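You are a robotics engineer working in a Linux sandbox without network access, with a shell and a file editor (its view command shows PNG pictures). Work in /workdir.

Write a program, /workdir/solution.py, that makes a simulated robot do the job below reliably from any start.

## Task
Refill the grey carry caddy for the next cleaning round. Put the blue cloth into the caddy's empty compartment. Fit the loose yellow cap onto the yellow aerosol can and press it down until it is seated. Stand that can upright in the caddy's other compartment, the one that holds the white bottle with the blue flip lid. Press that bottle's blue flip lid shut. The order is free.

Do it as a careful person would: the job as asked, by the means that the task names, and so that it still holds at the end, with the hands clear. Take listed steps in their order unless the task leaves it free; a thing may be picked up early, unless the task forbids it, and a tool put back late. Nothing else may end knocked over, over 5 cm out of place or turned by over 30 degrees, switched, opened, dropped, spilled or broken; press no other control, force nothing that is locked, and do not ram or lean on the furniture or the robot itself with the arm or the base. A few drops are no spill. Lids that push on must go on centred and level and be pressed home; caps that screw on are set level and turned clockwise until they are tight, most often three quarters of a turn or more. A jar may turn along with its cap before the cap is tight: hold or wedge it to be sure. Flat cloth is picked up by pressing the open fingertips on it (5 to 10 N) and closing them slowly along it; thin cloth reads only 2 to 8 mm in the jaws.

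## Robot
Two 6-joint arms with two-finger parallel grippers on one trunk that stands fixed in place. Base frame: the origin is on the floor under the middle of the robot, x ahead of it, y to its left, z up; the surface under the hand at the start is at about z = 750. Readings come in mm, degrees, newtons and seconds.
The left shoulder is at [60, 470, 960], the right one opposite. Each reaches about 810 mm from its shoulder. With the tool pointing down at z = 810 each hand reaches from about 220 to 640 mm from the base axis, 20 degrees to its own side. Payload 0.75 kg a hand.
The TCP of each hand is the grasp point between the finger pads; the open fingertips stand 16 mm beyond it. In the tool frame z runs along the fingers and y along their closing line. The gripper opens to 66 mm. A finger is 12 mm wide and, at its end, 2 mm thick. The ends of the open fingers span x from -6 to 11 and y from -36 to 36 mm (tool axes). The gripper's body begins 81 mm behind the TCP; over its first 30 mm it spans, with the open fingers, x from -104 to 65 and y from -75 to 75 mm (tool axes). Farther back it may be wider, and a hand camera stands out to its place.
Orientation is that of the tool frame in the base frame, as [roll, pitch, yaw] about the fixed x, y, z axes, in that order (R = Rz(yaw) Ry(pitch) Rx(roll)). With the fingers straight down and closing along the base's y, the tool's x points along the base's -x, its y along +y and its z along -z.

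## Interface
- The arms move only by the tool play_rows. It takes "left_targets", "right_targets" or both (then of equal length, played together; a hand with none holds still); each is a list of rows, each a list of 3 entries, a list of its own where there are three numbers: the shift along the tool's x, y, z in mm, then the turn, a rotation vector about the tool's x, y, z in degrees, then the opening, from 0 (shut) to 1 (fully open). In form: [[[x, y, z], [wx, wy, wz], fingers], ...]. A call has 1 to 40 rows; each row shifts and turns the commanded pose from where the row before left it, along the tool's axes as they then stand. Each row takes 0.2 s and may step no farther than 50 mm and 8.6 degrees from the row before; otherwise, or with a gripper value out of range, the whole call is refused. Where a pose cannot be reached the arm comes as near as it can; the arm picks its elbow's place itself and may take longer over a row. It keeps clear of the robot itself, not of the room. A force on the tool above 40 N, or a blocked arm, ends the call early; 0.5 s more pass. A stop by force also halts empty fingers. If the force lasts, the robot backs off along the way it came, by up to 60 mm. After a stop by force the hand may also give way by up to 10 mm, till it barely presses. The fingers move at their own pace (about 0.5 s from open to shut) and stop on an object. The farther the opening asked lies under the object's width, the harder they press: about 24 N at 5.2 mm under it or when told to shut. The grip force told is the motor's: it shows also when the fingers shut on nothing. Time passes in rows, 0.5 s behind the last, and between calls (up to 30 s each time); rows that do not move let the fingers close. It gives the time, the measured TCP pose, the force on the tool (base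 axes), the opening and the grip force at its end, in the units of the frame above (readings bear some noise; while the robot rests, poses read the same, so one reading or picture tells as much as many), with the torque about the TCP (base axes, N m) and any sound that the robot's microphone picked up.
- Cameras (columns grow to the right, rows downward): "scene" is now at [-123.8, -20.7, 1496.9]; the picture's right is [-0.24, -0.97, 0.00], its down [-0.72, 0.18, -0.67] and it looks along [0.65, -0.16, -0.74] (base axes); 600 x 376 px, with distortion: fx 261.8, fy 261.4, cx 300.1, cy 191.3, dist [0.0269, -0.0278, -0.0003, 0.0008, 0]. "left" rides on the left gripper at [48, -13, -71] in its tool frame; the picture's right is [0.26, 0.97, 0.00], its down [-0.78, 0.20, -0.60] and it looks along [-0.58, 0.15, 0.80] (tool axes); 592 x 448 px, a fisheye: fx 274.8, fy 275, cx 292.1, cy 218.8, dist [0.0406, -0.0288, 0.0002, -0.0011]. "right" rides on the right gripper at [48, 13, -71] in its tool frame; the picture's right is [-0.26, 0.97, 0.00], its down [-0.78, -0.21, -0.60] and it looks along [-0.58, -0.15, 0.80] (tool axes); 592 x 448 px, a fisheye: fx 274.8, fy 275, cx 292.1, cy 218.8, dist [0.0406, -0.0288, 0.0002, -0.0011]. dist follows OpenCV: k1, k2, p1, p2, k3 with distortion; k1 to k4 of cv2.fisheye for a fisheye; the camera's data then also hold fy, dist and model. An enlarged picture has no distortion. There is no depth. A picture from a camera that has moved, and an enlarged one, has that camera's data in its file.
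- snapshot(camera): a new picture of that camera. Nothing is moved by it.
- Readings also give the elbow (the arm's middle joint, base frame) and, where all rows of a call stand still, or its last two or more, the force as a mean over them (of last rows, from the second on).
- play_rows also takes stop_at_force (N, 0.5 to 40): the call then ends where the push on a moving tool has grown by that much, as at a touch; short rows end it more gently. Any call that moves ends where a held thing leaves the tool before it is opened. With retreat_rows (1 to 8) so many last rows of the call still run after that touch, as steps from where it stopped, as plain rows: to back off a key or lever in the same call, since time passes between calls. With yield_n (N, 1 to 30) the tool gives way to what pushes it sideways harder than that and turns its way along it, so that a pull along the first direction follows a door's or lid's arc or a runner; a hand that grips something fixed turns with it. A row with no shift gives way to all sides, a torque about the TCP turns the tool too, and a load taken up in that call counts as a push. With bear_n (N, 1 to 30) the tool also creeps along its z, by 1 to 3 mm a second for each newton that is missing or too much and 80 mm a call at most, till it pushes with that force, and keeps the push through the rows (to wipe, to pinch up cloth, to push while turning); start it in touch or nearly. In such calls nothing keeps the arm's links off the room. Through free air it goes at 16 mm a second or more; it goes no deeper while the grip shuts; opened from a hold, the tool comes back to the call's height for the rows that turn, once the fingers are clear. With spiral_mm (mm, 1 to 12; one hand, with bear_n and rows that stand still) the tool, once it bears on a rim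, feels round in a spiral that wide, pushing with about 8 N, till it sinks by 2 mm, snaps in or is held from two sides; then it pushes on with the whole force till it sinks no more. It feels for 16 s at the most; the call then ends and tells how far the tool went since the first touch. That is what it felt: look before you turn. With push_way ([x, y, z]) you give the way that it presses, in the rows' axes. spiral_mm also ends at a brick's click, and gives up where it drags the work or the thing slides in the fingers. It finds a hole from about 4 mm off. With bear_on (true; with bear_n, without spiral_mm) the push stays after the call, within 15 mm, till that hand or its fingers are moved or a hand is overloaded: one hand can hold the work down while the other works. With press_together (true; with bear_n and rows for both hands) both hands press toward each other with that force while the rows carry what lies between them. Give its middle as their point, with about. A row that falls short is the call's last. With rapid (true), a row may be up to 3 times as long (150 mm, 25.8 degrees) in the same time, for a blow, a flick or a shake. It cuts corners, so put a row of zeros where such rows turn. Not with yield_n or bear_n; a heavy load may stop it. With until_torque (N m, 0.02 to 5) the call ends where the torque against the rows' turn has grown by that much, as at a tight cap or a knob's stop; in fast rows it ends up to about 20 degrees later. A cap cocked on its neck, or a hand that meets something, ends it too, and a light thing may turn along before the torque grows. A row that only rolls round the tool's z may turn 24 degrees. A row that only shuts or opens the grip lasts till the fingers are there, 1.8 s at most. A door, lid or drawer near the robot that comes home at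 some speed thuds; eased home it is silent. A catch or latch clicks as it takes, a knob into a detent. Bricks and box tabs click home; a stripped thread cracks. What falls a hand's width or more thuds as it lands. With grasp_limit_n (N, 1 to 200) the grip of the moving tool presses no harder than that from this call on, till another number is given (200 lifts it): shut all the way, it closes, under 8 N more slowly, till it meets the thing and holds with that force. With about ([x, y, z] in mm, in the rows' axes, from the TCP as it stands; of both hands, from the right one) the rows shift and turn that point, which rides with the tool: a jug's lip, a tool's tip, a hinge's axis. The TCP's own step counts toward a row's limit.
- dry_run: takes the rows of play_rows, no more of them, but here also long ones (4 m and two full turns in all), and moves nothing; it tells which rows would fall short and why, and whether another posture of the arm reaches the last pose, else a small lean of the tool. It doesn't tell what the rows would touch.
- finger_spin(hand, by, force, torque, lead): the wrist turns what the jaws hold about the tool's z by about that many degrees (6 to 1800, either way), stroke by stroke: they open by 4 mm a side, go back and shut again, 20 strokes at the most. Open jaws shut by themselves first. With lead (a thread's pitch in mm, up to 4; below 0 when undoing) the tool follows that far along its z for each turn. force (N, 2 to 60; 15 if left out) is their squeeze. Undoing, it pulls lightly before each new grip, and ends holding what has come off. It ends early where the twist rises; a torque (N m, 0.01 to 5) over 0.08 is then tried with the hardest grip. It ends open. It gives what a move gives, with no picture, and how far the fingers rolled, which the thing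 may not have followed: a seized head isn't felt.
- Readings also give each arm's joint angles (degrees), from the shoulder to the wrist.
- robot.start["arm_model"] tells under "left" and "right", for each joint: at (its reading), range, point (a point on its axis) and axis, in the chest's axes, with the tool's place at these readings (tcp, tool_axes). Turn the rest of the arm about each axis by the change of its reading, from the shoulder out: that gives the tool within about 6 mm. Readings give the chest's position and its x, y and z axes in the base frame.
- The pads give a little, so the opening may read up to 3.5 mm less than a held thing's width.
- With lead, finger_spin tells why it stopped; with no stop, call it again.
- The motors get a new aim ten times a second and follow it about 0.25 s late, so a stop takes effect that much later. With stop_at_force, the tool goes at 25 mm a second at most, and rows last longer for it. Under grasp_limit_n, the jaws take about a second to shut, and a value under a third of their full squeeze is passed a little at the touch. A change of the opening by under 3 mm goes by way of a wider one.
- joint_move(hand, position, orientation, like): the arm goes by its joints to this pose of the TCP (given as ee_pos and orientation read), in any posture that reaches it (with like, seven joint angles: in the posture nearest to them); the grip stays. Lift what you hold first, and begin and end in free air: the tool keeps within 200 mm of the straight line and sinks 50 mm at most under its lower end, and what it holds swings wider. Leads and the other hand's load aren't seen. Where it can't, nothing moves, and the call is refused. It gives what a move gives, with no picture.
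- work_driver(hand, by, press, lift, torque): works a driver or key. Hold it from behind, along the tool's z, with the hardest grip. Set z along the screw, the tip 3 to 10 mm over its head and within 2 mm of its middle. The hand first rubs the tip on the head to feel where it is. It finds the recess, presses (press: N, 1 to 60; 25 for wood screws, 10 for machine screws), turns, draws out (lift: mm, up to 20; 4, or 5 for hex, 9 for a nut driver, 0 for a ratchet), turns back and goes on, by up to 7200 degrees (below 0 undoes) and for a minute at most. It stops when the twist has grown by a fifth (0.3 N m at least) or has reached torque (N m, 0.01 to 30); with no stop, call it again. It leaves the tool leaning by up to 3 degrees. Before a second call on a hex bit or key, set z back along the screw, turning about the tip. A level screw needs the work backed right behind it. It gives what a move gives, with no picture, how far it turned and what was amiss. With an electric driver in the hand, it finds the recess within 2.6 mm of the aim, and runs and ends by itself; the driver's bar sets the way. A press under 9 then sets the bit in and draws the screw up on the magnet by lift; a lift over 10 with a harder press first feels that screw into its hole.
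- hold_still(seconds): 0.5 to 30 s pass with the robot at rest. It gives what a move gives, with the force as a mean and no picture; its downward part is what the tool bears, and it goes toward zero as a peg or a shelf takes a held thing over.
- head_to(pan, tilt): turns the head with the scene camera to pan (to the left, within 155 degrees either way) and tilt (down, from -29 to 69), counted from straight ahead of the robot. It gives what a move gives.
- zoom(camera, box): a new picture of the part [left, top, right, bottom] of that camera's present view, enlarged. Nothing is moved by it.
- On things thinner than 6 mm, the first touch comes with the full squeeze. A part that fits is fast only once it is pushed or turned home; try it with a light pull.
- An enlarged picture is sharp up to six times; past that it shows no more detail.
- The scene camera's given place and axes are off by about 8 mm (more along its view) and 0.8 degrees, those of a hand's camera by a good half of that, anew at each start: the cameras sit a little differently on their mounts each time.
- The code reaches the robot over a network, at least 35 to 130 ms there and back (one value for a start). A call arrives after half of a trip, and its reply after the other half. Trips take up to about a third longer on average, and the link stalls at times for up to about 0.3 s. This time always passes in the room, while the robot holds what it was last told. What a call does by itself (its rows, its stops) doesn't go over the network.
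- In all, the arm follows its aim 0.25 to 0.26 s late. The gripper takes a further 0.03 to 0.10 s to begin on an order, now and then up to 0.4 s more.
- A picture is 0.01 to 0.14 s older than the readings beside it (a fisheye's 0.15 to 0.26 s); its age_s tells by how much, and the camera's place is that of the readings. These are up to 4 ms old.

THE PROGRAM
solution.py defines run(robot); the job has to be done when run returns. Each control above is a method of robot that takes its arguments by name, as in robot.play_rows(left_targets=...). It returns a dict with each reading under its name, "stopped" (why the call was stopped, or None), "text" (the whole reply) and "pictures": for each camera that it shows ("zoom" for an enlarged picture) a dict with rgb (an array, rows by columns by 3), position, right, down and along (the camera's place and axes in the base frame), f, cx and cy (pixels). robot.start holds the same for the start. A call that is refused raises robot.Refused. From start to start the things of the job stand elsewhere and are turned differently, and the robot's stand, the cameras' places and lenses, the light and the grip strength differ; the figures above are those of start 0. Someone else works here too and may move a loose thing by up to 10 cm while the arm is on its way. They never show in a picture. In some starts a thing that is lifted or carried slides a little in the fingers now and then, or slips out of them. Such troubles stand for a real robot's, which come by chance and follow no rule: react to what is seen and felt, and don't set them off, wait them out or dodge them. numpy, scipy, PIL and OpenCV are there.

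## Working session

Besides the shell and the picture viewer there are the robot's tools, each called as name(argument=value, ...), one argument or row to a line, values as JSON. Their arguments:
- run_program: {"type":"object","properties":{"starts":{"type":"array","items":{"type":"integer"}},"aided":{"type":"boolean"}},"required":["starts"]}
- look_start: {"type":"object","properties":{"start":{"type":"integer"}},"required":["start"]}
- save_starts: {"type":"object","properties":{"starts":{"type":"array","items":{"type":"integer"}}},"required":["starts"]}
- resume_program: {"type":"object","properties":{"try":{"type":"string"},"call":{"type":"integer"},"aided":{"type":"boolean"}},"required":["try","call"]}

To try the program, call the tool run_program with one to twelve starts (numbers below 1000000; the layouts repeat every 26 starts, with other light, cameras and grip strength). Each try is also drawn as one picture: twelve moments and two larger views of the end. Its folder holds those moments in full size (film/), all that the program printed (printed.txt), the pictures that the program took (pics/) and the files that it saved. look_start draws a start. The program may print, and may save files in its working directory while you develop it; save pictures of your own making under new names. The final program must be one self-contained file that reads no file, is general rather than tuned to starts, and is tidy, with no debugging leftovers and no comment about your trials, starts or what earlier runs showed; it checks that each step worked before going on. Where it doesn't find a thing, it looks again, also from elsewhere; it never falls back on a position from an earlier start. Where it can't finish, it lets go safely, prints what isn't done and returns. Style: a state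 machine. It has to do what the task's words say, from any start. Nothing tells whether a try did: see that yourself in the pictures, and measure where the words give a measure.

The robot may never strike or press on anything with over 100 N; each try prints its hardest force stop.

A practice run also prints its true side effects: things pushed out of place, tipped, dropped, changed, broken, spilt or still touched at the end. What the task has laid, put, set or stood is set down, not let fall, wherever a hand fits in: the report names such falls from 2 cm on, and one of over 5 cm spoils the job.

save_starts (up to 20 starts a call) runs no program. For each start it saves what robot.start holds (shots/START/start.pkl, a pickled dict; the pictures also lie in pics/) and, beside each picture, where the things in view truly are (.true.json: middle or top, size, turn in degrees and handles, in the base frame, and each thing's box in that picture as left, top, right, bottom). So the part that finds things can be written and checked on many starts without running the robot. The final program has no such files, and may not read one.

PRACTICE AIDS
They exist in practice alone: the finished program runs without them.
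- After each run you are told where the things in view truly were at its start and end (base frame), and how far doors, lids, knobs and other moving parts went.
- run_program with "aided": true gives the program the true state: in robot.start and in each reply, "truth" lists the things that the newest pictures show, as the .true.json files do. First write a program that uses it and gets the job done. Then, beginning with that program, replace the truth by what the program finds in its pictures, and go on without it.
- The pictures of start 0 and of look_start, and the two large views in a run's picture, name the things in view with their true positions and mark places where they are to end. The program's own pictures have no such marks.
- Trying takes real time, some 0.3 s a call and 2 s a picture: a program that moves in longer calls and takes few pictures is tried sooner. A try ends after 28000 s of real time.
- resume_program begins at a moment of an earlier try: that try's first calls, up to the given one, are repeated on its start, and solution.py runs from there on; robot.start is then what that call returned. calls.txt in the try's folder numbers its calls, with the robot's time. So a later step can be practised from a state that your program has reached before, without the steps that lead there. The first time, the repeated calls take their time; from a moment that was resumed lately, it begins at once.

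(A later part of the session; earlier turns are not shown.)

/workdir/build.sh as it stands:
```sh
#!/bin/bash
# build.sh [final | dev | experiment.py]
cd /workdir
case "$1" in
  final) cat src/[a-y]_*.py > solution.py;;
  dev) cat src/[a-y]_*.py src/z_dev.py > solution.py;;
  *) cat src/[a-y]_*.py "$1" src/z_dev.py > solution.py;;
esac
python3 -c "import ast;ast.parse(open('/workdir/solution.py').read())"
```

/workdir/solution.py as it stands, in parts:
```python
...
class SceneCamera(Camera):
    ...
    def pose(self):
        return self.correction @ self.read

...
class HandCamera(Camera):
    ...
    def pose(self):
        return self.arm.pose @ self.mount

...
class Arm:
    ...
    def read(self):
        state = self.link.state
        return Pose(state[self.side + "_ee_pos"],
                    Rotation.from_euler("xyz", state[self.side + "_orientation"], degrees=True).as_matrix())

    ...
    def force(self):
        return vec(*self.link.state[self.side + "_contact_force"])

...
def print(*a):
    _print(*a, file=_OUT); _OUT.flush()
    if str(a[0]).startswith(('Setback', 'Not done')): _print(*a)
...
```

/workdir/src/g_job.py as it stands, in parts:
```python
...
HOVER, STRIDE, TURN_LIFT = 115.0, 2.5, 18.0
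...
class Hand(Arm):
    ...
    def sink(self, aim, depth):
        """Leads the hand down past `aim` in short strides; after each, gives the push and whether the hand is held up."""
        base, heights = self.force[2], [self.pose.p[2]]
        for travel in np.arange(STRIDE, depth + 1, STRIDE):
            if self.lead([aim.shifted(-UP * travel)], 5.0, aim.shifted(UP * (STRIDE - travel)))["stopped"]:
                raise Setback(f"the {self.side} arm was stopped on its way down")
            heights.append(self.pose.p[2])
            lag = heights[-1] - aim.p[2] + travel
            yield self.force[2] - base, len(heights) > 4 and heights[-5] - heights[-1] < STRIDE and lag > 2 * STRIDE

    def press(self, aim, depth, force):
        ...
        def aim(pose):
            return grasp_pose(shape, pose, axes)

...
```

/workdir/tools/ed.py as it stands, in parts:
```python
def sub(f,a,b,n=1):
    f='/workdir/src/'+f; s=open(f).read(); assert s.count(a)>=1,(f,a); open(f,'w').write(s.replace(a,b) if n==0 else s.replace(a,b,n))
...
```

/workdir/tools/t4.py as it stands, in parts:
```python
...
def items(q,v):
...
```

```bash
cd /workdir && cat src/h_job.py
```

```text
# ---------------------------------------------------------------- the job

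LID_PATH = [(63, -45, 30), (63, 0, 8), (55, 0, 10), (30, 0, 32), (18, 0, 34), (6, 0, 29), (-1, 0, 22)]
CLOTH_PATH = [(-90, 325), (-55, 300), (-55, 190), (-68, 135), (-68, 70)]
CAN_SPOTS = [(66, 118), (62, 100), (60, 70), (60, 30)]
CAN_LIFT, CAN_SLIDE, CAP_OVER = RIM_HEIGHT + 26, 14.0, CAN_HEIGHT + 17
TRIES, SETBACKS = 12, 20


class Job:
    """The job as a state machine: each state is a method that gives the next state, or None at the end."""

    def __init__(self, robot):
        self.link = Link(robot)
        self.scene, self.left, self.right = SceneCamera(self.link), Hand(self.link, "left"), Hand(self.link, "right")
        self.parts = {"the flip lid is not pressed shut": self.check_lid,
                      "the cloth is not in the empty compartment": self.check_cloth,
                      "the can does not stand capped in the caddy": self.check_can}
        self.undone, self.tries = set(self.parts), dict.fromkeys(self.parts, 0)
        self.caddy = self.top = self.lid_angle = self.cloth = None
        self.can_shape = self.can = self.cap = self.can_spot = None
        self.lid_pressed = self.cap_pressed = False
        self.facing = self.looks = 0

    def run(self):
        state, setbacks = self.survey, 0
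        while state is not None:
            try:
                state = state()
            except Setback as setback:
                print(f"Setback in {state.__name__}: {setback}.")
                setbacks += 1
                state = self.recover if setbacks < SETBACKS else self.give_up
        for part in self.undone:
            print(f"Not done: {part}.")

    # -- states that look and decide

    def survey(self):
        """With the hands clear, checks each part of the job and goes on with the first that is still open."""
        for hand in (self.right, self.left):
            hand.park()
        self.caddy = self.find_caddy()
        for part, check in self.parts.items():
            if self.tries[part] > TRIES:
                continue
            self.undone.add(part)
            try:
                state = check()
            except Setback:
                self.tries[part] += TRIES // 2
                raise
            if state is None:
                self.undone.discard(part)
                continue
            self.tries[part] += 1
            if self.tries[part] <= TRIES:
                return state
        return None

    def recover(self):
        for hand in (self.left, self.right):
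            hand.put_down()
        return self.survey

    def give_up(self):
        for hand in (self.left, self.right):
            for step in (hand.put_down, hand.park):
                try:
                    step()
                except Setback as setback:
                    print(f"Setback in clearing the {hand.side} hand: {setback}.")

    def viewpoints(self, hand):
        """The cameras to look with: first the head's, then the hand's from several places."""
        yield self.scene
        for place, azimuth in LOOKOUTS[hand.side]:
            hand.swing(Pose(place, tool_axes(azimuth)))
            hand.camera.calibrate()
            yield hand.camera

    def find_caddy(self):
        if self.caddy is not None:
            fit = measure(self.scene, CADDY, self.caddy, (25, 25, 4, 0.5, 0.5, 4))
            if fit.support > 0.65:
                return Pose((*fit.pose.p[:2], TABLE_Z), turn(UP * fit.pose.yaw))
        for pan, tilt in ((0, 52), (-15, 46), (15, 58)):
            self.link.call("head_to", pan=pan, tilt=tilt)
            whole = self.scene.whole()
            guesses = caddy_candidates(whole, vec(400, -50, TABLE_Z), 200, 6)
            for rough in ranked_fits(whole, caddy_model, guesses, (25, 25, 8, 0.7, 0.7, 4))[:3]:
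                fit = measure(self.scene, CADDY, rough.pose, (25, 25, 12, 1, 1, 4))
                if CADDY.shown_by(fit):
                    return self.scene.level_by(fit.pose)
        raise Setback("the caddy was not found")

    def check_lid(self):
        middle = Pose(self.caddy.place((COMPARTMENT_X, -60, COLLAR_TOP)), self.caddy.R)
        for camera in self.viewpoints(self.right):
            found = find_flip_top(camera, middle, 100, camera.spread)
            if found is not None:
                self.top, self.lid_angle = found
                return None if self.lid_pressed and self.lid_angle <= 8 else self.shut_lid
        raise Setback("the bottle's flip top was not found")

    def see_cloth(self, camera):
        """Where the cloth shows within the rim of the near compartment, and where (on the table) outside it."""
        middle = vec(380, -280, TABLE_Z)
        view = camera.close(box_corners(middle + UP * 60, 280, 480, 60))
        points = cloth_points(view, middle, 0.0, 330, 510)
        eye = view.pose.p
        x, y, _ = self.caddy.local(eye + (points - eye) * (1 - RIM_HEIGHT / (eye[2] - TABLE_Z))).T
        within = (x > -CADDY_HALF_WIDTH) & (x < 25) & (np.abs(y) < CADDY_HALF_LENGTH)
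        return points[within], points[~within]

    def check_cloth(self):
        for camera in self.viewpoints(self.right):
            inside, self.cloth = self.see_cloth(camera)
            if len(self.cloth) > 30:
                return self.pick_cloth
            if len(inside) > 150:
                return None
        raise Setback("the cloth was not found")

    def check_can(self):
        if self.can_spot is not None:
            spot = Pose(self.caddy.place((*self.can_spot, CADDY_FLOOR)))
            if find(self.scene, SEATED_CAP, spot, 40, LEVEL) is not None:
                return None
        for camera in self.viewpoints(self.left):
            found = find_can(camera)
            if found is None:
                continue
            self.can_shape, self.can = found
            if self.can.axis[2] < 0.5:
                return self.right_can
            if self.can_shape is CAPPED_CAN:
                return self.pick_can if self.cap_pressed else self.press_cap
            self.scene.screen = CAN.extent(self.can, 1)
            self.cap = find_cap(camera)
            self.scene.screen = None
            if self.cap is not None:
                return self.right_cap if self.cap.axis[2] < 0.5 else self.pick_cap
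        raise Setback("the can and its cap were not found on the table")

    # -- the flip lid

    def shut_lid(self):
        """Sweeps the lid over with the shut fingertips and presses it home.

        The hand leans to the side and rises with the lid's end, so that this cannot jam under it and tip the bottle."""
        hand, top, shape = self.right, self.top, flip_top(self.lid_angle)

        def axes(side, tilt):
            return turn(heading(top.yaw) * side) @ tool_axes(top.yaw, tilt)

        def route(*leans):
            return [hand_at(top.place(place), axes(*leans), TIP + AHEAD * 5) for place in LID_PATH]

        leans = choose([(side, tilt) for side in (45, 50, 55) for tilt in range(-10, 21, 5)],
                       lambda *o: merit(hand, route(*o), hand_points(hand, 0), [caddy_obstacle(self.caddy)]),
                       lambda side, tilt: 0.2 * side + 1.1 * tilt)
        hand.swing(hand_at(top.p + UP * 25, axes(*leans), vec(-20, 0, 110)))
        hand.camera.calibrate()
        for radius in (50, 16):
            seen = find(hand.camera, shape, top, radius, (25, 25, 12, 3, 3, 8))
            if seen is None:
                raise Setback("the bottle's flip top is not where it was seen")
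            top = hand.level_by(seen)
            hand.settle(hand_at(top.p + UP * 10, axes(*leans), vec(-15, 0, 80)), 6.0)
        hand.set_fingers(0.0)
        beside, behind, *sweep = route(*leans)
        hand.move(beside, step=15.0)
        hand.settle(behind, 2.5, 10.0)
        self.link.sounds.clear()
        hand.move(*sweep, step=5.0)
        if hand.pose.p[2] > sweep[-1].p[2] + 9:
            raise Setback("the flip lid did not go down")
        self.lid_pressed = hand.press(sweep[-1], 38, 14)
        return self.survey

    # -- the cloth

    def pick_cloth(self):
        """Presses the open fingertips on the cloth's middle, closes them slowly and lifts it."""
        hand, cloth = self.right, self.cloth
        middle = vec(*cv2.minAreaRect(cloth[:, :2].astype(np.float32))[0], TABLE_Z + 3)
        middle = cloth[np.argmin(np.linalg.norm(cloth - middle, axis=1))]

        def route(azimuth):
            return approach(hand, hand_at(middle + UP * 20, tool_axes(azimuth)))

        azimuth, = choose([(a,) for a in range(0, 181, 15)],
                          lambda a: merit(hand, route(a), hand_points(hand, 66), [caddy_obstacle(self.caddy)]),
                          lambda a: 0.1 * abs(a - 90))
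        high, _, low = route(azimuth)
        hand.swing(high)
        hand.settle(low, 3.0, 25.0)
        seen = self.see_cloth(self.scene)[1]
        if np.sum(cKDTree(cloth).query(seen)[0] > 12) > 0.03 * len(cloth):
            raise Setback("the cloth has moved")
        for _ in range(5):
            height = hand.tip[2]
            hand.set_fingers(1.0, 8, bear_n=7)
            if height - hand.tip[2] < 3:
                break
        hand.set_fingers(0.0, 14, bear_n=7)
        hand.way_down = [hand.pose.shifted(UP * (TABLE_Z + CLOTH_PATH[0][1] - hand.tip[2])), hand.pose.shifted(UP * 10)]
        hand.move(hand.pose.shifted(UP * 40), step=10.0)
        self.check_cloth_held()
        hand.move(hand.way_down[0], step=18.0)
        self.check_cloth_held()
        return self.stow_cloth

    def check_cloth_held(self):
        if self.right.gap < 1.0:
            raise Setback("the cloth is not in the fingers")

    def stow_cloth(self):
        """Lowers the hanging cloth along the divider into the near compartment."""
        hand = self.right

        def route(azimuth, lean, along):
            axes = tool_axes(self.caddy.yaw + azimuth, -lean)
            return [hand_at(self.caddy.place((x, along, z)), axes) for x, z in CLOTH_PATH]

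        def plan():
            return route(*choose([(a, t, y) for a in (150, 165, 180) for t in (8, 14, 20) for y in (-70, -35, 0)],
                                 lambda *o: merit(hand, route(*o), hand_points(hand, 33), [caddy_obstacle(self.caddy)]),
                                 lambda a, t, y: 0.03 * abs(y)))

        self.caddy = self.find_caddy()
        over, *down = plan()
        hand.move(over, step=22.0)
        hand.way_out = down[2]
        hand.move(*down, step=12.0)
        self.check_cloth_held()
        hand.way_down = None
        hand.set_fingers(0.5, 3)
        hand.move(*down[-2:0:-1], step=12.0)
        hand.way_out = None
        return self.survey

    # -- the cap

    def pick_cap(self):
        hand, cap = self.left, self.cap
        obstacles = [CAN.obstacle(self.can), caddy_obstacle(self.caddy)]
        body = np.concatenate([hand_points(hand, 66), np.linspace(hand.camera.mount.p, TIP, 12)])
        lift, ahead = CAN_HEIGHT + 40, radial(hand, cap.p)

        def rate(azimuth, tilt):
            pose = grasp_pose(CAP, cap, tool_axes(azimuth, tilt))
            return merit(hand, approach(hand, pose) + [pose.shifted(UP * lift)], body, obstacles)

        axes = tool_axes(*choose([(ahead + a, t) for a in range(-150, 151, 10) for t in (8, 16, 24, 32)], rate,
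                                 lambda a, t: 0.04 * abs(a - ahead) + 0.7 * t))
        hand.take(CAP, cap, axes, lift)
        hand.weigh_up()
        self.looks = 0
        return self.bring_cap

    def bring_cap(self):
        """Carries the cap to the can's side, from where the hand's camera finds the can."""
        hand, can = self.left, self.can
        self.looks += 1
        if self.looks > 4:
            raise Setback("the cap could not be brought over the can")

        def route(azimuth):
            over = carrying(hand.held, can.p + UP * CAP_OVER, azimuth)
            beside = hand_at(can.p + UP * LABEL_HIGH, over.R, vec(4, -70, 112))
            beside = beside.shifted(UP * max(over.p[2] + 15 - beside.p[2], 0))
            return [hand.pose.shifted(UP * max(over.p[2] - hand.pose.p[2], 0)), beside, over,
                    over.shifted(UP * (CAP_SEAT - CAP_OVER))]

        ahead = radial(hand, can.p)
        self.facing, = choose([(ahead + a,) for a in range(-90, 91, 10)],
                              lambda a: merit(hand, route(a), hand_points(hand, 56), []), lambda a: 0.08 * abs(a - ahead))
        hand.move(*route(self.facing)[:2], step=22.0)
        hand.weigh_up()
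        seen = find(hand.camera, CAN, can, 140, LEANING)
        if seen is None:
            raise Setback("the can is not where it was seen")
        self.can = hand.level_by(seen)
        return self.fit_cap if norm(self.can.p - can.p) < 50 else self.bring_cap

    def fit_cap(self):
        """Centres the held cap over the can by the hand's camera and presses it down till it snaps on."""
        hand = self.left

        def over(z, beyond=0):
            return carrying(hand.held, self.can.p + UP * z + heading(self.facing) * beyond, self.facing)

        for z, beyond, leeway in ((CAP_OVER, 12, 16), (CAP_OVER - 10, 0, 8), (CAP_SEAT + 18, 0, 5)):
            hand.settle(over(z, beyond), 1.5 + beyond / 4)
            hand.weigh_up()
            fit = measure(hand.camera, CAN, self.can, (10, 10, 2.5, 1.0, 1.0, 0.01))
            if fit.support < CAN.support or norm(fit.pose.place(UP * CAP_SEAT) - self.can.place(UP * CAP_SEAT)) > leeway:
                return self.bring_cap
            self.can = hand.level_by(fit.pose)
        self.link.sounds.clear()
        hand.settle(over(CAP_SEAT + 11), 1.2)
        hand.press(over(CAP_SEAT + 11), 35, 17)
        self.cap_pressed = self.link.heard_latch()
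        if not self.cap_pressed:
            hand.weigh_up()
            if hand.pose.p[2] > over(CAP_SEAT + 14).p[2]:
                raise Setback("the cap did not go onto the can")
        hand.let_go()
        return self.survey

    def press_cap(self):
        """Presses a cap that lies loose on the can home with the shut fingertips."""
        hand, ahead = self.left, radial(self.left, self.can.p)

        def aim(can, azimuth, tilt):
            return hand_at(can.place(UP * (CAP_SEAT + CAP_HEIGHT + 18)), tool_axes(azimuth, tilt))

        facing_way = choose([(ahead + a, t) for a in range(-60, 61, 20) for t in (8, 16, 24, 32)],
                            lambda a, t: merit(hand, approach(hand, aim(self.can, a, t)), hand_points(hand, 66), []),
                            lambda a, t: 0.05 * abs(a - ahead) + 0.4 * t)
        can = hand.close_in(SEATED_CAP, self.can, lambda pose: aim(pose, *facing_way), 30)
        hand.set_fingers(0.0)
        self.link.sounds.clear()
        self.cap_pressed = hand.press(aim(can, *facing_way), 50, 22)
        return self.survey

    # -- the can

    def can_route(self, held, azimuth, spot):
        """The tool poses that bring the held can over the caddy's end and down into its far compartment."""
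        x, y = spot
        places = (x, CADDY_HALF_LENGTH + 50, CAN_LIFT), (x, y + 10, CAN_LIFT), (x, y, 70), (x, y, CADDY_FLOOR)
        return [carrying(held, self.caddy.place(place), self.caddy.yaw + azimuth) for place in places]

    def plan_can(self, held):
        """The merit, the hand's heading and the spot of the best way to stand the can in the caddy."""
        hand = self.left
        obstacles = [caddy_obstacle(self.caddy)]
        if self.top is not None:
            obstacles.append(BOTTLE.obstacle(self.top))
        body = hand_points(hand, 66)

        def rate(azimuth, spot):
            route = self.can_route(held, azimuth, spot)
            return min(merit(hand, route + [backed(route[-1], 70)], body, obstacles),
                       merit(hand, route, CAPPED_CAN.extent(held), obstacles) + 8)
        return max((rate(azimuth, spot), azimuth, spot) for azimuth in range(-110, -69, 5) for spot in CAN_SPOTS)

    def pick_can(self):
        hand, can = self.left, self.can
        body = hand_points(hand, 66)
        holds = {tilt: grasp_pose(CAPPED_CAN, can, tool_axes(0, tilt)).inverse() @ can for tilt in (35, 42, 49, 56, 63, 70)}
        plans = {tilt: self.plan_can(held) for tilt, held in holds.items()}

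        def rate(azimuth, tilt):
            pose = grasp_pose(CAPPED_CAN, can, tool_axes(azimuth, tilt))
            route = approach(hand, pose) + [pose.shifted(UP * CAN_LIFT), self.can_route(holds[tilt], *plans[tilt][1:])[0]]
            values = merit(hand, route, body, [caddy_obstacle(self.caddy)]), plans[tilt][0]
            return values[0] + 2 * values[1] if min(values) >= 0 else -1

        axes = tool_axes(*choose([(a, t) for a in range(-170, 61, 10) for t in plans], rate,
                                 lambda a, t: 0.04 * abs(a + 70) + 0.3 * t))
        hand.take(CAPPED_CAN, can, axes, CAN_LIFT)
        hand.weigh_up(CAN_SLIDE)
        return self.stand_can

    def stand_can(self):
        """Brings the held can into the far compartment, steered by the head's camera, and stands it there."""
        hand, held = self.left, self.left.held
        self.caddy = self.find_caddy()
        value, azimuth, spot = self.plan_can(held)
        if value < 0:
            raise Setback("there is no room for the hand at the caddy")

        def route():
            return self.can_route(held, azimuth, spot)

        hand.move(route()[0], step=18.0)
        held = self.sight_can(CAPPED_CAN, held, 40, (20, 20, 12, 4, 0.1, 0.01))
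        hand.settle(route()[0], 4.0)
        if norm(self.caddy.p - self.find_caddy().p) > 6:
            raise Setback("the caddy has moved")
        hand.settle(route()[1], 4.0)
        self.can_spot, hand.way_down = spot, route()[1::2]
        held = self.sight_can(SEATED_CAP, held, 20, (20, 20, 2, 0.1, 0.1, 0.01))
        hand.move(route()[2], step=10.0)
        hand.weigh_up()
        hand.set_down(route()[3], 14)
        return self.survey

    def sight_can(self, shape, held, radius, spread):
        """The held can's pose (tool frame) as the head's camera, which also sees the caddy, has it."""
        hand = self.left
        hand.weigh_up(CAN_SLIDE)
        seen = find(self.scene, shape, hand.pose @ held, radius, spread)
        if seen is None:
            raise Setback("the can was not seen in the fingers")
        return hand.pose.inverse() @ seen

    # -- things that have fallen over

    def right_can(self):
        return self.turn_up(self.can_shape, self.can, [])

    def right_cap(self):
        return self.turn_up(CAP, self.cap, [CAN.obstacle(self.can)])

    def turn_up(self, shape, thing, obstacles):
        """Turns a fallen thing a quarter turn toward upright, or else lays it where it can be turned next time."""
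        hand = self.left
        turner = Turner(hand, shape, obstacles + [caddy_obstacle(self.caddy), back_row_obstacle(self.caddy)])
        azimuth, tilt, *rest = turner.plan(thing)
        lying = hand.take(shape, thing, tool_axes(azimuth, tilt), TURN_LIFT)
        hand.move(*turner.way(hand.held, lying, azimuth, tilt, *rest), step=14.0)
        hand.way_down = [hand.pose, hand.pose.shifted(-UP * TURN_LIFT)]
        hand.weigh_up(swings=range(-24, 25, 8))
        thing = hand.pose @ hand.held
        axes = turn_onto(thing.axis, rest_axes(thing.axis)[:, 2]) @ hand.pose.R
        floor = shape.extent(lying)[:, 2].min()
        hand.set_down(hovering(shape, hand.held, axes, vec(*thing.place(UP * shape.radius)[:2], floor)), TURN_LIFT)
        return self.survey


def run(robot):
    Job(robot).run()
```

```bash
cd /workdir && cat src/z_dev.py; ls runs | tail -20; ls runs/035_start74; cat tools/brief.py tools/ed.py
```

```text
# ---- development hooks
import pickle as _pk, traceback as _tb
_LOG = []
np.set_printoptions(suppress=True, linewidth=200, precision=1)
_call = Link.call
_OUT = open('log.txt', 'w')
_print = print
def print(*a):
    _print(*a, file=_OUT); _OUT.flush()
    if str(a[0]).startswith(('Setback', 'Not done')): _print(*a)
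def _logged_call(self, name, **a):
    r = _call(self, name, **a)
    self.n = getattr(self, 'n', 0) + 1
    if 'truth' in r:
        old = self.__dict__.setdefault('known', {})
        for t in (r['truth']['things'] if isinstance(r['truth'], dict) else r['truth']):
            if t['name'] in ('cleaning cloth', 'carry caddy', 'furniture polish can', 'lid', 'cream cleaner') and 'centre' in t and (t['name'] != 'lid' or max(t['size']) > 50):
                c = vec(*t['centre'])
                if norm(c - old.get(t['name'], 0 * c)) > 2: print('         TRUE', t['name'], c, 'tilt', t.get('tilt', 0)); old[t['name']] = c
    if name == 'play_rows':
        h = 'left' if 'left_targets' in a else 'right'
        known = ('time', 'left_', 'right_', 'chest', 'head', 'left j', 'right j')
        extra = [l for l in r['text'].split('\n') if not l.startswith(known + ('stops so far',))]
        print('   #%d %.0fs %s%d' % (self.n, r['time'], h[0], len(a[h + '_targets'])), r[h + '_ee_pos'], np.round(r[h + '_orientation']).astype(int), 'F', np.round(r[h + '_contact_force']).astype(int), 'g', r[h + '_finger_gap'], {k: v for k, v in a.items() if 'targets' not in k} or '', ('!! ' + str(extra)) if extra else '')
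    return r
Link.call = _logged_call
def _keep(views, model, f, pose, tag):
    name = getattr(model, '__qualname__', '?').split('.')[0].replace('_model', '')
    print('      fit%d %s %s' % (len(_LOG), tag, name), f.pose.p, 'tilt', turn_vector(f.pose.R), 'sup %.2f vis %.2f' % (f.support, f.visible), 'moved', f.pose.p - pose.p)
    ims = []
    for v in views:
        if not hasattr(v, '_saved'):
            v._saved = dict(rgb=np.clip(v.rgb, 0, 255).astype(np.uint8), lens=dict(v.lens.__dict__), blind=v.blind)
        eye = f.pose.local(v.pose.p); o = Outline(eye, model(eye)); off, st, seen, px = find_edges(v, f.pose, o, 1.5)
        ims.append(dict(view=v._saved, pose=(v.pose.p, v.pose.R), uv=v.project(f.pose.place(o.points)).astype(np.float32), ok=(np.abs(off) < np.maximum(.7, 1.6 * px)) & (st > .096), seen=seen))
    _LOG.append(dict(name=name, views=ims, start=(pose.p, pose.R), fit=(f.pose.p, f.pose.R), support=f.support, visible=f.visible))
_polished, _ranked, _refine = polished, ranked_fits, refine
def polished(view, model, guess, spread):
    f = _polished(view, model, guess, spread); _keep([view], model, f, guess, 'close'); return f
def ranked_fits(view, model, guesses, spread):
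    fs = _ranked(view, model, guesses, spread)
    if fs: _keep([view], model, fs[0], fs[0].pose, 'wide')
    return fs
def refine(views, model, pose, *a, **k):
    f = _refine(views, model, pose, *a, **k)
    if len(views) > 1: _keep(views, model, f, pose, 'calib')
    return f
_choose = choose
def choose(options, rate, cost):
    o = _choose(options, rate, cost); print('   chose', np.array(o), 'merit %.1f' % rate(*o)); return o
_weigh = Hand.weigh_up
def _weigh2(self, *a, **k):
    global polished
    keep, polished = polished, _polished
    fs = []
    def spy(view, model, guess, spread):
        f = _polished(view, model, guess, spread); fs.append((f, view, model, guess)); return f
    polished = spy
    try: _weigh(self, *a, **k)
    finally:
        polished = keep
        if fs:
            f, view, model, guess = max(fs, key=lambda x: x[0].weight()); _keep([view], model, f, fs[0][3], 'close')
            print('      weigh slide %.1f' % self.slide(), ' '.join('%.2f' % x[0].support for x in fs))
Hand.weigh_up = _weigh2
def _traced(name):
    f = getattr(Job, name)
    def g(self, *a):
        print('== %s %.0fs' % (name, self.link.state['time']))
        r = f(self, *a)
        if name.startswith('check_'): print('   ->', getattr(r, '__name__', r), {k: getattr(getattr(self, k), 'p', None) for k in ('caddy', 'top', 'can', 'cap')}, self.lid_angle)
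        return r
    g.__name__ = name; setattr(Job, name, g)
for _n in 'survey recover give_up check_lid check_cloth check_can shut_lid pick_cloth stow_cloth pick_cap bring_cap fit_cap press_cap right_can right_cap pick_can stand_can'.split(): _traced(_n)
_see = Job.see_cloth
def _see2(self, camera):
    a, b = _see(self, camera); print('      cloth in', len(a), 'out', len(b), b.min(0) if len(b) else '', b.max(0) if len(b) else ''); return a, b
Job.see_cloth = _see2
_plan = Job.plan_can
def _plan2(self, held):
    r = _plan(self, held); print('      plan_can tilt %.0f' % angle_between(held.axis, -UP), 'merit %.1f' % r[0], r[1:]); return r
Job.plan_can = _plan2
_run = run
def run(robot):
    try:
        _run(robot)
    except Exception:
        print(_tb.format_exc()); _print(_tb.format_exc()[-600:])
    finally:
        _pk.dump(_LOG, open('fits.pkl', 'wb'))
_linit = Link.__init__
def _linit2(self, robot):
    st = robot.start
    if 'arm_model' not in st or len(st.get('pictures', {})) < 3:
        st = dict(robot.hold_still(seconds=0.5)); st['pictures'] = {c: robot.snapshot(camera=c)['pictures'][c] for c in ('scene', 'left', 'right')}
        st['arm_model'] = _pk.load(open('/workdir/shots/0/start.pkl', 'rb'))['arm_model'] if 'arm_model' not in robot.start else robot.start['arm_model']
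        robot.start = st
    _linit(self, robot)
Link.__init__ = _linit2
033_start3
033_start7
034_start0
034_start13
034_start20
034_start24
034_start3
034_start7
035_start69
035_start70
035_start71
035_start72
035_start73
035_start74
035_start75
035_start76
035_start77
035_start78
035_start79
035_start80
calls.txt
film
film.png
fits.pkl
log.txt
pics
printed.txt
solution.py
import sys,glob,re
for d in sorted(glob.glob('/workdir/runs/%s*'%sys.argv[1])):
    L=open(d+'/log.txt').read().split('\n'); st=''; out=[]; mx=0; sups={}
    for i,l in enumerate(L):
        if l.startswith('=='): st=l.split()[1]
        m=re.search(r'F \[(.*?)\]',l)
        if m: mx=max(mx,sum(float(v)**2 for v in m[1].split())**.5)
        if '!!' in l: out.append('%s:%s F%s'%(st,l.split('!! ')[1][2:-2][:150],m[1]))
        if l.startswith(('Setback','Not done','Traceback')): out.append(l)
        if 'TRUE carry' in l or 'TRUE cream' in l:
            if st not in('','survey'): out.append(st+':'+' '.join(l.split()[1:]))
        m=re.search(r'fit\d+ (close|calib) (\w+) .* sup ([\d.]+)',l)
        if m and not st.startswith(('check','survey')): sups[st[:9]+'/'+m[2]]=min(sups.get(st[:9]+'/'+m[2],1),float(m[3]))
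    print(d.split('/')[-1],'maxF %.0f'%mx,'|',' | '.join(out))
    print('     low:',{k:v for k,v in sups.items() if v<0.66})
def sub(f,a,b,n=1):
    f='/workdir/src/'+f; s=open(f).read(); assert s.count(a)>=1,(f,a); open(f,'w').write(s.replace(a,b) if n==0 else s.replace(a,b,n))
def cut(f,a,b,new):
    """replace from marker a up to (not including) marker b"""
    f='/workdir/src/'+f; s=open(f).read(); i=s.index(a); j=s.index(b,i+1) if b else len(s); open(f,'w').write(s[:i]+new+s[j:])
```

```bash
cd /workdir && awk '/== fit_cap/,/== pick_can/' runs/035_start74/log.txt | cut -c1-210 | grep -v -E "fit[0-9]+ wide" | head -90
```

```text
== fit_cap 119s
         TRUE lid [385. 238. 985.] tilt 2
   #87 128s l9 [382.7, 232.9, 1001.2] [174  34 139] F [-9 10 -2] g 55.7  
      fit42 close cap [383.1 231.8 961.7] tilt [   0.5    1.2 -137.2] sup 0.95 vis 0.81 moved [ 0.1 -0.1  0.7]
      weigh slide 0.0 0.95 0.94 0.37 0.30
      fit43 close can [375.8 241.9 751.6] tilt [  -2.2    2.5 -165.4] sup 0.91 vis 0.50 moved [1.8 0.8 3.8]
         TRUE lid [384. 240. 978.] tilt 0
   #90 132s l2 [383.2, 235.3, 994.5] [175  32 140] F [-11   7  -5] g 55.7  
         TRUE lid [385. 241. 976.] tilt 0
   #91 132s l2 [383.6, 236.7, 992.9] [174  32 140] F [ 12 -10   2] g 55.7  
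      fit44 close cap [383.9 235.2 953.6] tilt [   0.1    0.3 -137. ] sup 0.94 vis 0.81 moved [ 0.2 -0.3  0.6]
      weigh slide 0.0 0.91 0.94 0.89 0.34
      fit45 close can [382.3 236.2 751.8] tilt [  -0.2    0.3 -165.4] sup 0.97 vis 0.40 moved [-1.   1.   0.4]
         TRUE lid [385. 243. 959.] tilt 0
   #94 136s l3 [383.6, 237.7, 975.3] [174  32 140] F [1 0 9] g 55.7  
         TRUE lid [384. 243. 957.] tilt 0
   #95 137s l2 [383.0, 237.3, 973.2] [174  32 140] F [2 1 7] g 55.7  
      fit46 close cap [383.3 235.6 933.6] tilt [   0.1   -0.2 -136.8] sup 0.92 vis 0.81 moved [ 0.3 -0.4  0.3]
      weigh slide 0.0 0.92 0.92 0.47 0.51
      fit47 close can [382.4 234.7 751.8] tilt [  -0.1   -0.2 -165.4] sup 0.95 vis 0.44 moved [-0.6 -0.8  0. ]
         TRUE lid [383. 241. 950.] tilt 0
   #98 141s l2 [381.9, 235.3, 966.2] [175  32 140] F [0 0 5] g 55.7  
         TRUE lid [385. 243. 951.] tilt 0
   #99 142s l2 [383.6, 237.3, 967.3] [174  32 140] F [ -1   0 -10] g 55.7  
         TRUE lid [383. 242. 949.] tilt 0
   #100 143s l2 [381.3, 236.2, 965.1] [175  32 140] F [ 13 -11   1] g 55.7  
   #101 144s l2 [382.0, 236.5, 966.6] [175  32 140] F [  2   0 -11] g 55.7  
   #102 145s l2 [382.5, 236.6, 966.1] [174  32 140] F [-2  0  6] g 55.7  
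         TRUE lid [385. 241. 948.] tilt 0
   #103 146s l2 [383.0, 235.8, 964.1] [174  32 140] F [1 0 7] g 55.7  
   #104 146s l2 [383.1, 235.8, 961.8] [174  32 140] F [ 1 -1  8] g 55.7  
         TRUE lid [385. 241. 943.] tilt 0
   #105 148s l2 [383.5, 235.3, 959.5] [174  32 140] F [ 1 -1  8] g 55.7  
         TRUE lid [384. 242. 941.] tilt 0
   #106 148s l2 [383.1, 236.3, 957.4] [174  32 140] F [1 0 8] g 55.7  
   #107 149s l2 [383.2, 236.1, 957.1] [174  32 140] F [-1 -2 10] g 55.7  
         TRUE lid [386. 241. 941.] tilt 0
   #108 150s l2 [384.2, 235.3, 956.9] [174  33 140] F [ 2  0 14] g 55.7  
   #109 151s l2 [385.1, 234.6, 957.1] [174  33 140] F [ 0  0 15] g 55.4  
      fit48 close cap [385.6 232.8 917.5] tilt [  -0.1    0.2 -137.1] sup 0.95 vis 0.81 moved [-0.3  0.1  0.4]
      weigh slide 0.0 0.95 0.94 0.60 0.57
   #111 154s l2 [385.1, 234.1, 957.3] [174  33 139] F [2 1 4] g 55.4  
   #112 154s l1 [385.0, 234.1, 957.3] [174  33 139] F [1 0 4] g 55.4  
         TRUE lid [384. 242. 941.] tilt 0
   #113 156s l3 [384.3, 234.2, 956.4] [174  33 139] F [ 0 -1  4] g 66.1  
== survey 156s
   #114 158s l7 [353.9, 257.1, 1017.0] [174  33 139] F [ 3  0 -9] g 66.1  
   #115 161s l13 [279.1, 503.5, 1130.6] [-179    0 -180] F [ 1 -1 -9] g 66.1  
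      fit49 close caddy [375.2 -49.7 749.7] tilt [0.  0.  0.5] sup 0.80 vis 1.00 moved [-0.   0.1 -0.3]
== check_lid 161s
   -> None {'caddy': array([375.2, -49.7, 750. ]), 'top': array([ 433.5, -159.7,  961.1]), 'can': array([382.5, 235.2, 751.8]), 'cap': array([356.6, 310.9, 750. ])} 0
== check_cloth 161s
      cloth in 645 out 0  
   -> None {'caddy': array([375.2, -49.7, 750. ]), 'top': array([ 433.5, -159.7,  961.1]), 'can': array([382.5, 235.2, 751.8]), 'cap': array([356.6, 310.9, 750. ])} 0
== check_can 161s
      fit54 close capped_can [371.6 232.7 749.2] tilt [-0.  -0.1  0. ] sup 0.75 vis 1.00 moved [ 0.1 -0.  -0.1]
      fit55 close seated_cap [371.3 233.4 749.1] tilt [ 0.2 -0.   0. ] sup 0.85 vis 1.00 moved [-0.3  0.7 -0.1]
   -> press_cap {'caddy': array([375.2, -49.7, 750. ]), 'top': array([ 433.5, -159.7,  961.1]), 'can': array([371.5, 232.8, 750. ]), 'cap': array([356.6, 310.9, 750. ])} 0
== press_cap 161s
   chose [-37.3   8. ] merit 60.0
   #123 166s l9 [295.4, 289.2, 1105.0] [180   8 143] F [-9  8 -8] g 66.1  
      fit57 close seated_cap [405.6 239.5 757.1] tilt [ -7.2  -2.1 148.9] sup 0.84 vis 1.00 moved [10.5 -0.  -3.9]
   #126 170s l7 [359.7, 248.0, 1109.8] [177  12 142] F [-11  10  -8] g 66.1  
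      fit59 close seated_cap [369.6 247.5 752.9] tilt [  2.7  -1.4 149. ] sup 0.79 vis 1.00 moved [-1.2  1.1 -0.2]
   #129 172s l7 [378.3, 239.2, 1035.2] [176  10 142] F [ 1 -1  7] g 66.1  
   #130 173s l2 [379.1, 240.7, 1033.4] [176  10 142] F [0 0 4] g 66.1  
      fit61 close seated_cap [381.6 238.  752.7] tilt [  0.1   0.  149. ] sup 0.87 vis 1.00 moved [-0.1  0.   0. ]
   #133 176s l5 [382.2, 239.3, 1002.7] [176  10 142] F [ 0 -1  8] g 66.1  
   #134 177s l1 [382.5, 239.2, 1001.3] [177  10 142] F [-2  3  2] g 0.0  
   #135 178s l2 [382.5, 239.0, 1000.3] [177  10 142] F [ 1 -1  7] g 0.0  
   #136 179s l2 [383.0, 238.9, 998.0] [177  10 142] F [ 1 -1  7] g 0.0  
   #137 180s l2 [383.8, 238.1, 995.6] [177  10 142] F [ 1 -1  8] g 0.0  
   #138 181s l2 [384.1, 238.0, 993.1] [177  10 142] F [2 0 7] g 0.0  
   #139 182s l2 [383.7, 238.3, 990.4] [177  10 142] F [ 2 -2  7] g 0.0  
   #140 182s l2 [383.4, 238.3, 988.5] [177  10 142] F [ 2 -1  6] g 0.0  
   #141 184s l2 [384.4, 237.8, 985.5] [177  10 142] F [ 1 -1  7] g 0.0  
   #142 184s l2 [384.1, 237.7, 984.1] [177  10 142] F [ 5 -3 11] g 0.0  
   #143 185s l2 [385.0, 237.3, 984.3] [177  10 142] F [ 4 -2 13] g 0.0  
         TRUE lid [386. 241. 940.] tilt 1
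   #144 186s l2 [385.6, 236.9, 983.4] [177  11 142] F [ 6 -4 19] g 0.0  !! ['heard: snap']
== survey 186s
         TRUE lid [384. 242. 940.] tilt 0
   #145 190s l13 [371.6, 246.7, 1111.3] [177  10 142] F [ -9   7 -11] g 0.0  
   #146 191s l1 [371.3, 247.3, 1113.5] [176  10 142] F [-8  6 -7] g 65.8  
   #147 194s l12 [277.8, 501.9, 1133.6] [-179    0  180] F [12  0  9] g 65.8  
      fit62 close caddy [375.2 -49.7 749.7] tilt [-0.   0.   0.5] sup 0.79 vis 1.00 moved [-0.   0.  -0.3]
== check_lid 194s
   -> None {'caddy': array([375.2, -49.7, 750. ]), 'top': array([ 433.6, -159.6,  961.1]), 'can': array([371.5, 232.8, 750. ]), 'cap': array([356.6, 310.9, 750. ])} 0
== check_cloth 194s
      cloth in 636 out 0  
```

```bash
cd /workdir && python3 - <<'E'
import sys; sys.path.insert(0,'tools')
from ed import *
sub('g_job.py','''        base, heights = self.force[2], [self.pose.p[2]]
''','''        forces, heights = [self.force[2]], [self.pose.p[2]]
''')
sub('g_job.py','''            heights.append(self.pose.p[2])
            lag = heights[-1] - aim.p[2] + travel
            yield self.force[2] - base, len(heights) > 4 and heights[-5] - heights[-1] < STRIDE and lag > 2 * STRIDE
''','''            forces.append(self.force[2])
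            heights.append(self.pose.p[2])
            lag = heights[-1] - aim.p[2] + travel
            held_up = len(heights) > 4 and heights[-5] - heights[-1] < STRIDE and lag > 2 * STRIDE
            yield forces[-1] - max(forces[:2]), held_up
''')
sub('g_job.py','''        """Leads the hand down past `aim` in short strides; after each, gives the push and whether the hand is held up."""
''','''        """Leads the hand down past `aim` in short strides; after each, gives the push and whether the hand is held up.

        The push counts from the first stride on, in which the joints' friction takes its side."""
''')
E
./build.sh final; python3 - <<'E'
import ast,re
src=open('/workdir/solution.py').read(); t=ast.parse(src)
defs=set()
for n in t.body:
    if isinstance(n,(ast.FunctionDef,ast.ClassDef)):
        defs.add(n.name)
        if isinstance(n,ast.ClassDef):
            for m in n.body:
                if isinstance(m,ast.FunctionDef): defs.add(m.name)
    elif isinstance(n,ast.Assign):
        for x in ast.walk(n.targets[0]):
            if isinstance(x,ast.Name): defs.add(x.id)
for d in sorted(defs):
    c=len(re.findall(r'\b'+d+r'\b',src))
    if c<2: print('unused',d)
attrs={}
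for n in ast.walk(t):
    if isinstance(n,ast.Attribute): attrs.setdefault(n.attr,set()).add(type(n.ctx).__name__)
print('attr never read',[a for a,c in attrs.items() if 'Load' not in c])
for f in ast.walk(t):
    if isinstance(f,ast.FunctionDef):
        st={x.id for x in ast.walk(f) if isinstance(x,ast.Name) and isinstance(x.ctx,ast.Store)}|{a.arg for a in f.args.args}
        ld={x.id for x in ast.walk(f) if isinstance(x,ast.Name) and isinstance(x.ctx,ast.Load)}
        u=st-ld-{'_','self'}
        if u: print('unused local',f.name,u)
for i,l in enumerate(src.split('\n'),1):
    if len(l)>120: print(i,len(l),l)
E
```

```text
unused __matmul__
attr never read []
unused local hand_points {'front'}
335 122             move = np.linalg.solve((jacobian.T * w) @ jacobian + stiffness, (jacobian.T * w) @ offset - stiffness @ drift)
471 125                 parts += [line(colour, (sx * x, sy * 7, RIM_HEIGHT), (sx * x, corner[1], RIM_HEIGHT), (sx * fade, 0, 0), 12),
472 125                           line(colour, (sx * 18, sy * y, RIM_HEIGHT), (corner[0], sy * y, RIM_HEIGHT), (0, sy * fade, 0), 9),
560 124         return pose.place(np.concatenate([rim + UP * self.low, rim + UP * self.high, [UP * (self.high + min(margin, 12))]]))
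738 123             return cv2.blur(edge.astype(np.float32), (size, 1) if axis == 0 else (1, size), borderType=cv2.BORDER_CONSTANT)
938 130         dip = -np.arctan2(reach[2], norm(reach[:2])) - np.arctan2(self.fore * np.sin(fold), self.upper + self.fore * np.cos(fold))
1012 122             if norm(target.p - self.pose.p) < tolerance and norm(turn_vector(target.R @ self.pose.R.T)) < 0.6 * tolerance:
1026 121     return [Pose(start.p + shift * share, turn(rotation * share) @ start.R) for share in np.arange(1, count + 1) / count]
1092 123         return np.minimum(stand, cylinder_distance(points - arm.shoulder * (1, 1, 0), COLUMN_RADIUS, arm.shoulder[2] + 60))
1101 131     return min(-12 - dip, 0.75 * (fold - 34), 150 - fold, 120 - abs(roll), bend - 12, 120 - bend, 165 - abs(spin), (out - 110) / 3)
1206 122         for distance, radius, leeway, spread in ((HOVER, 130, 35, LEANING), (stand_off, 40, 16, NEAR), (0, 20, 9, TIGHT)):
1261 121             guesses += [max(slid, key=lambda pose: cap_end(view, pose))] if shape is CAPPED_CAN else [swung] + slid[4::4]
1342 124                 return choose(options, lambda *option: self.rate(lying, *option), lambda a, t, twist, *_: 0.04 * abs(twist))
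1624 122                               lambda a: merit(hand, route(a), hand_points(hand, 56), []), lambda a: 0.08 * abs(a - ahead))
1644 121             if fit.support < CAN.support or norm(fit.pose.place(UP * CAP_SEAT) - self.can.place(UP * CAP_SEAT)) > leeway:
1699 124         holds = {tilt: grasp_pose(CAPPED_CAN, can, tool_axes(0, tilt)).inverse() @ can for tilt in (35, 42, 49, 56, 63, 70)}
1704 122             route = approach(hand, pose) + [pose.shifted(UP * CAN_LIFT), self.can_route(holds[tilt], *plans[tilt][1:])[0]]
```

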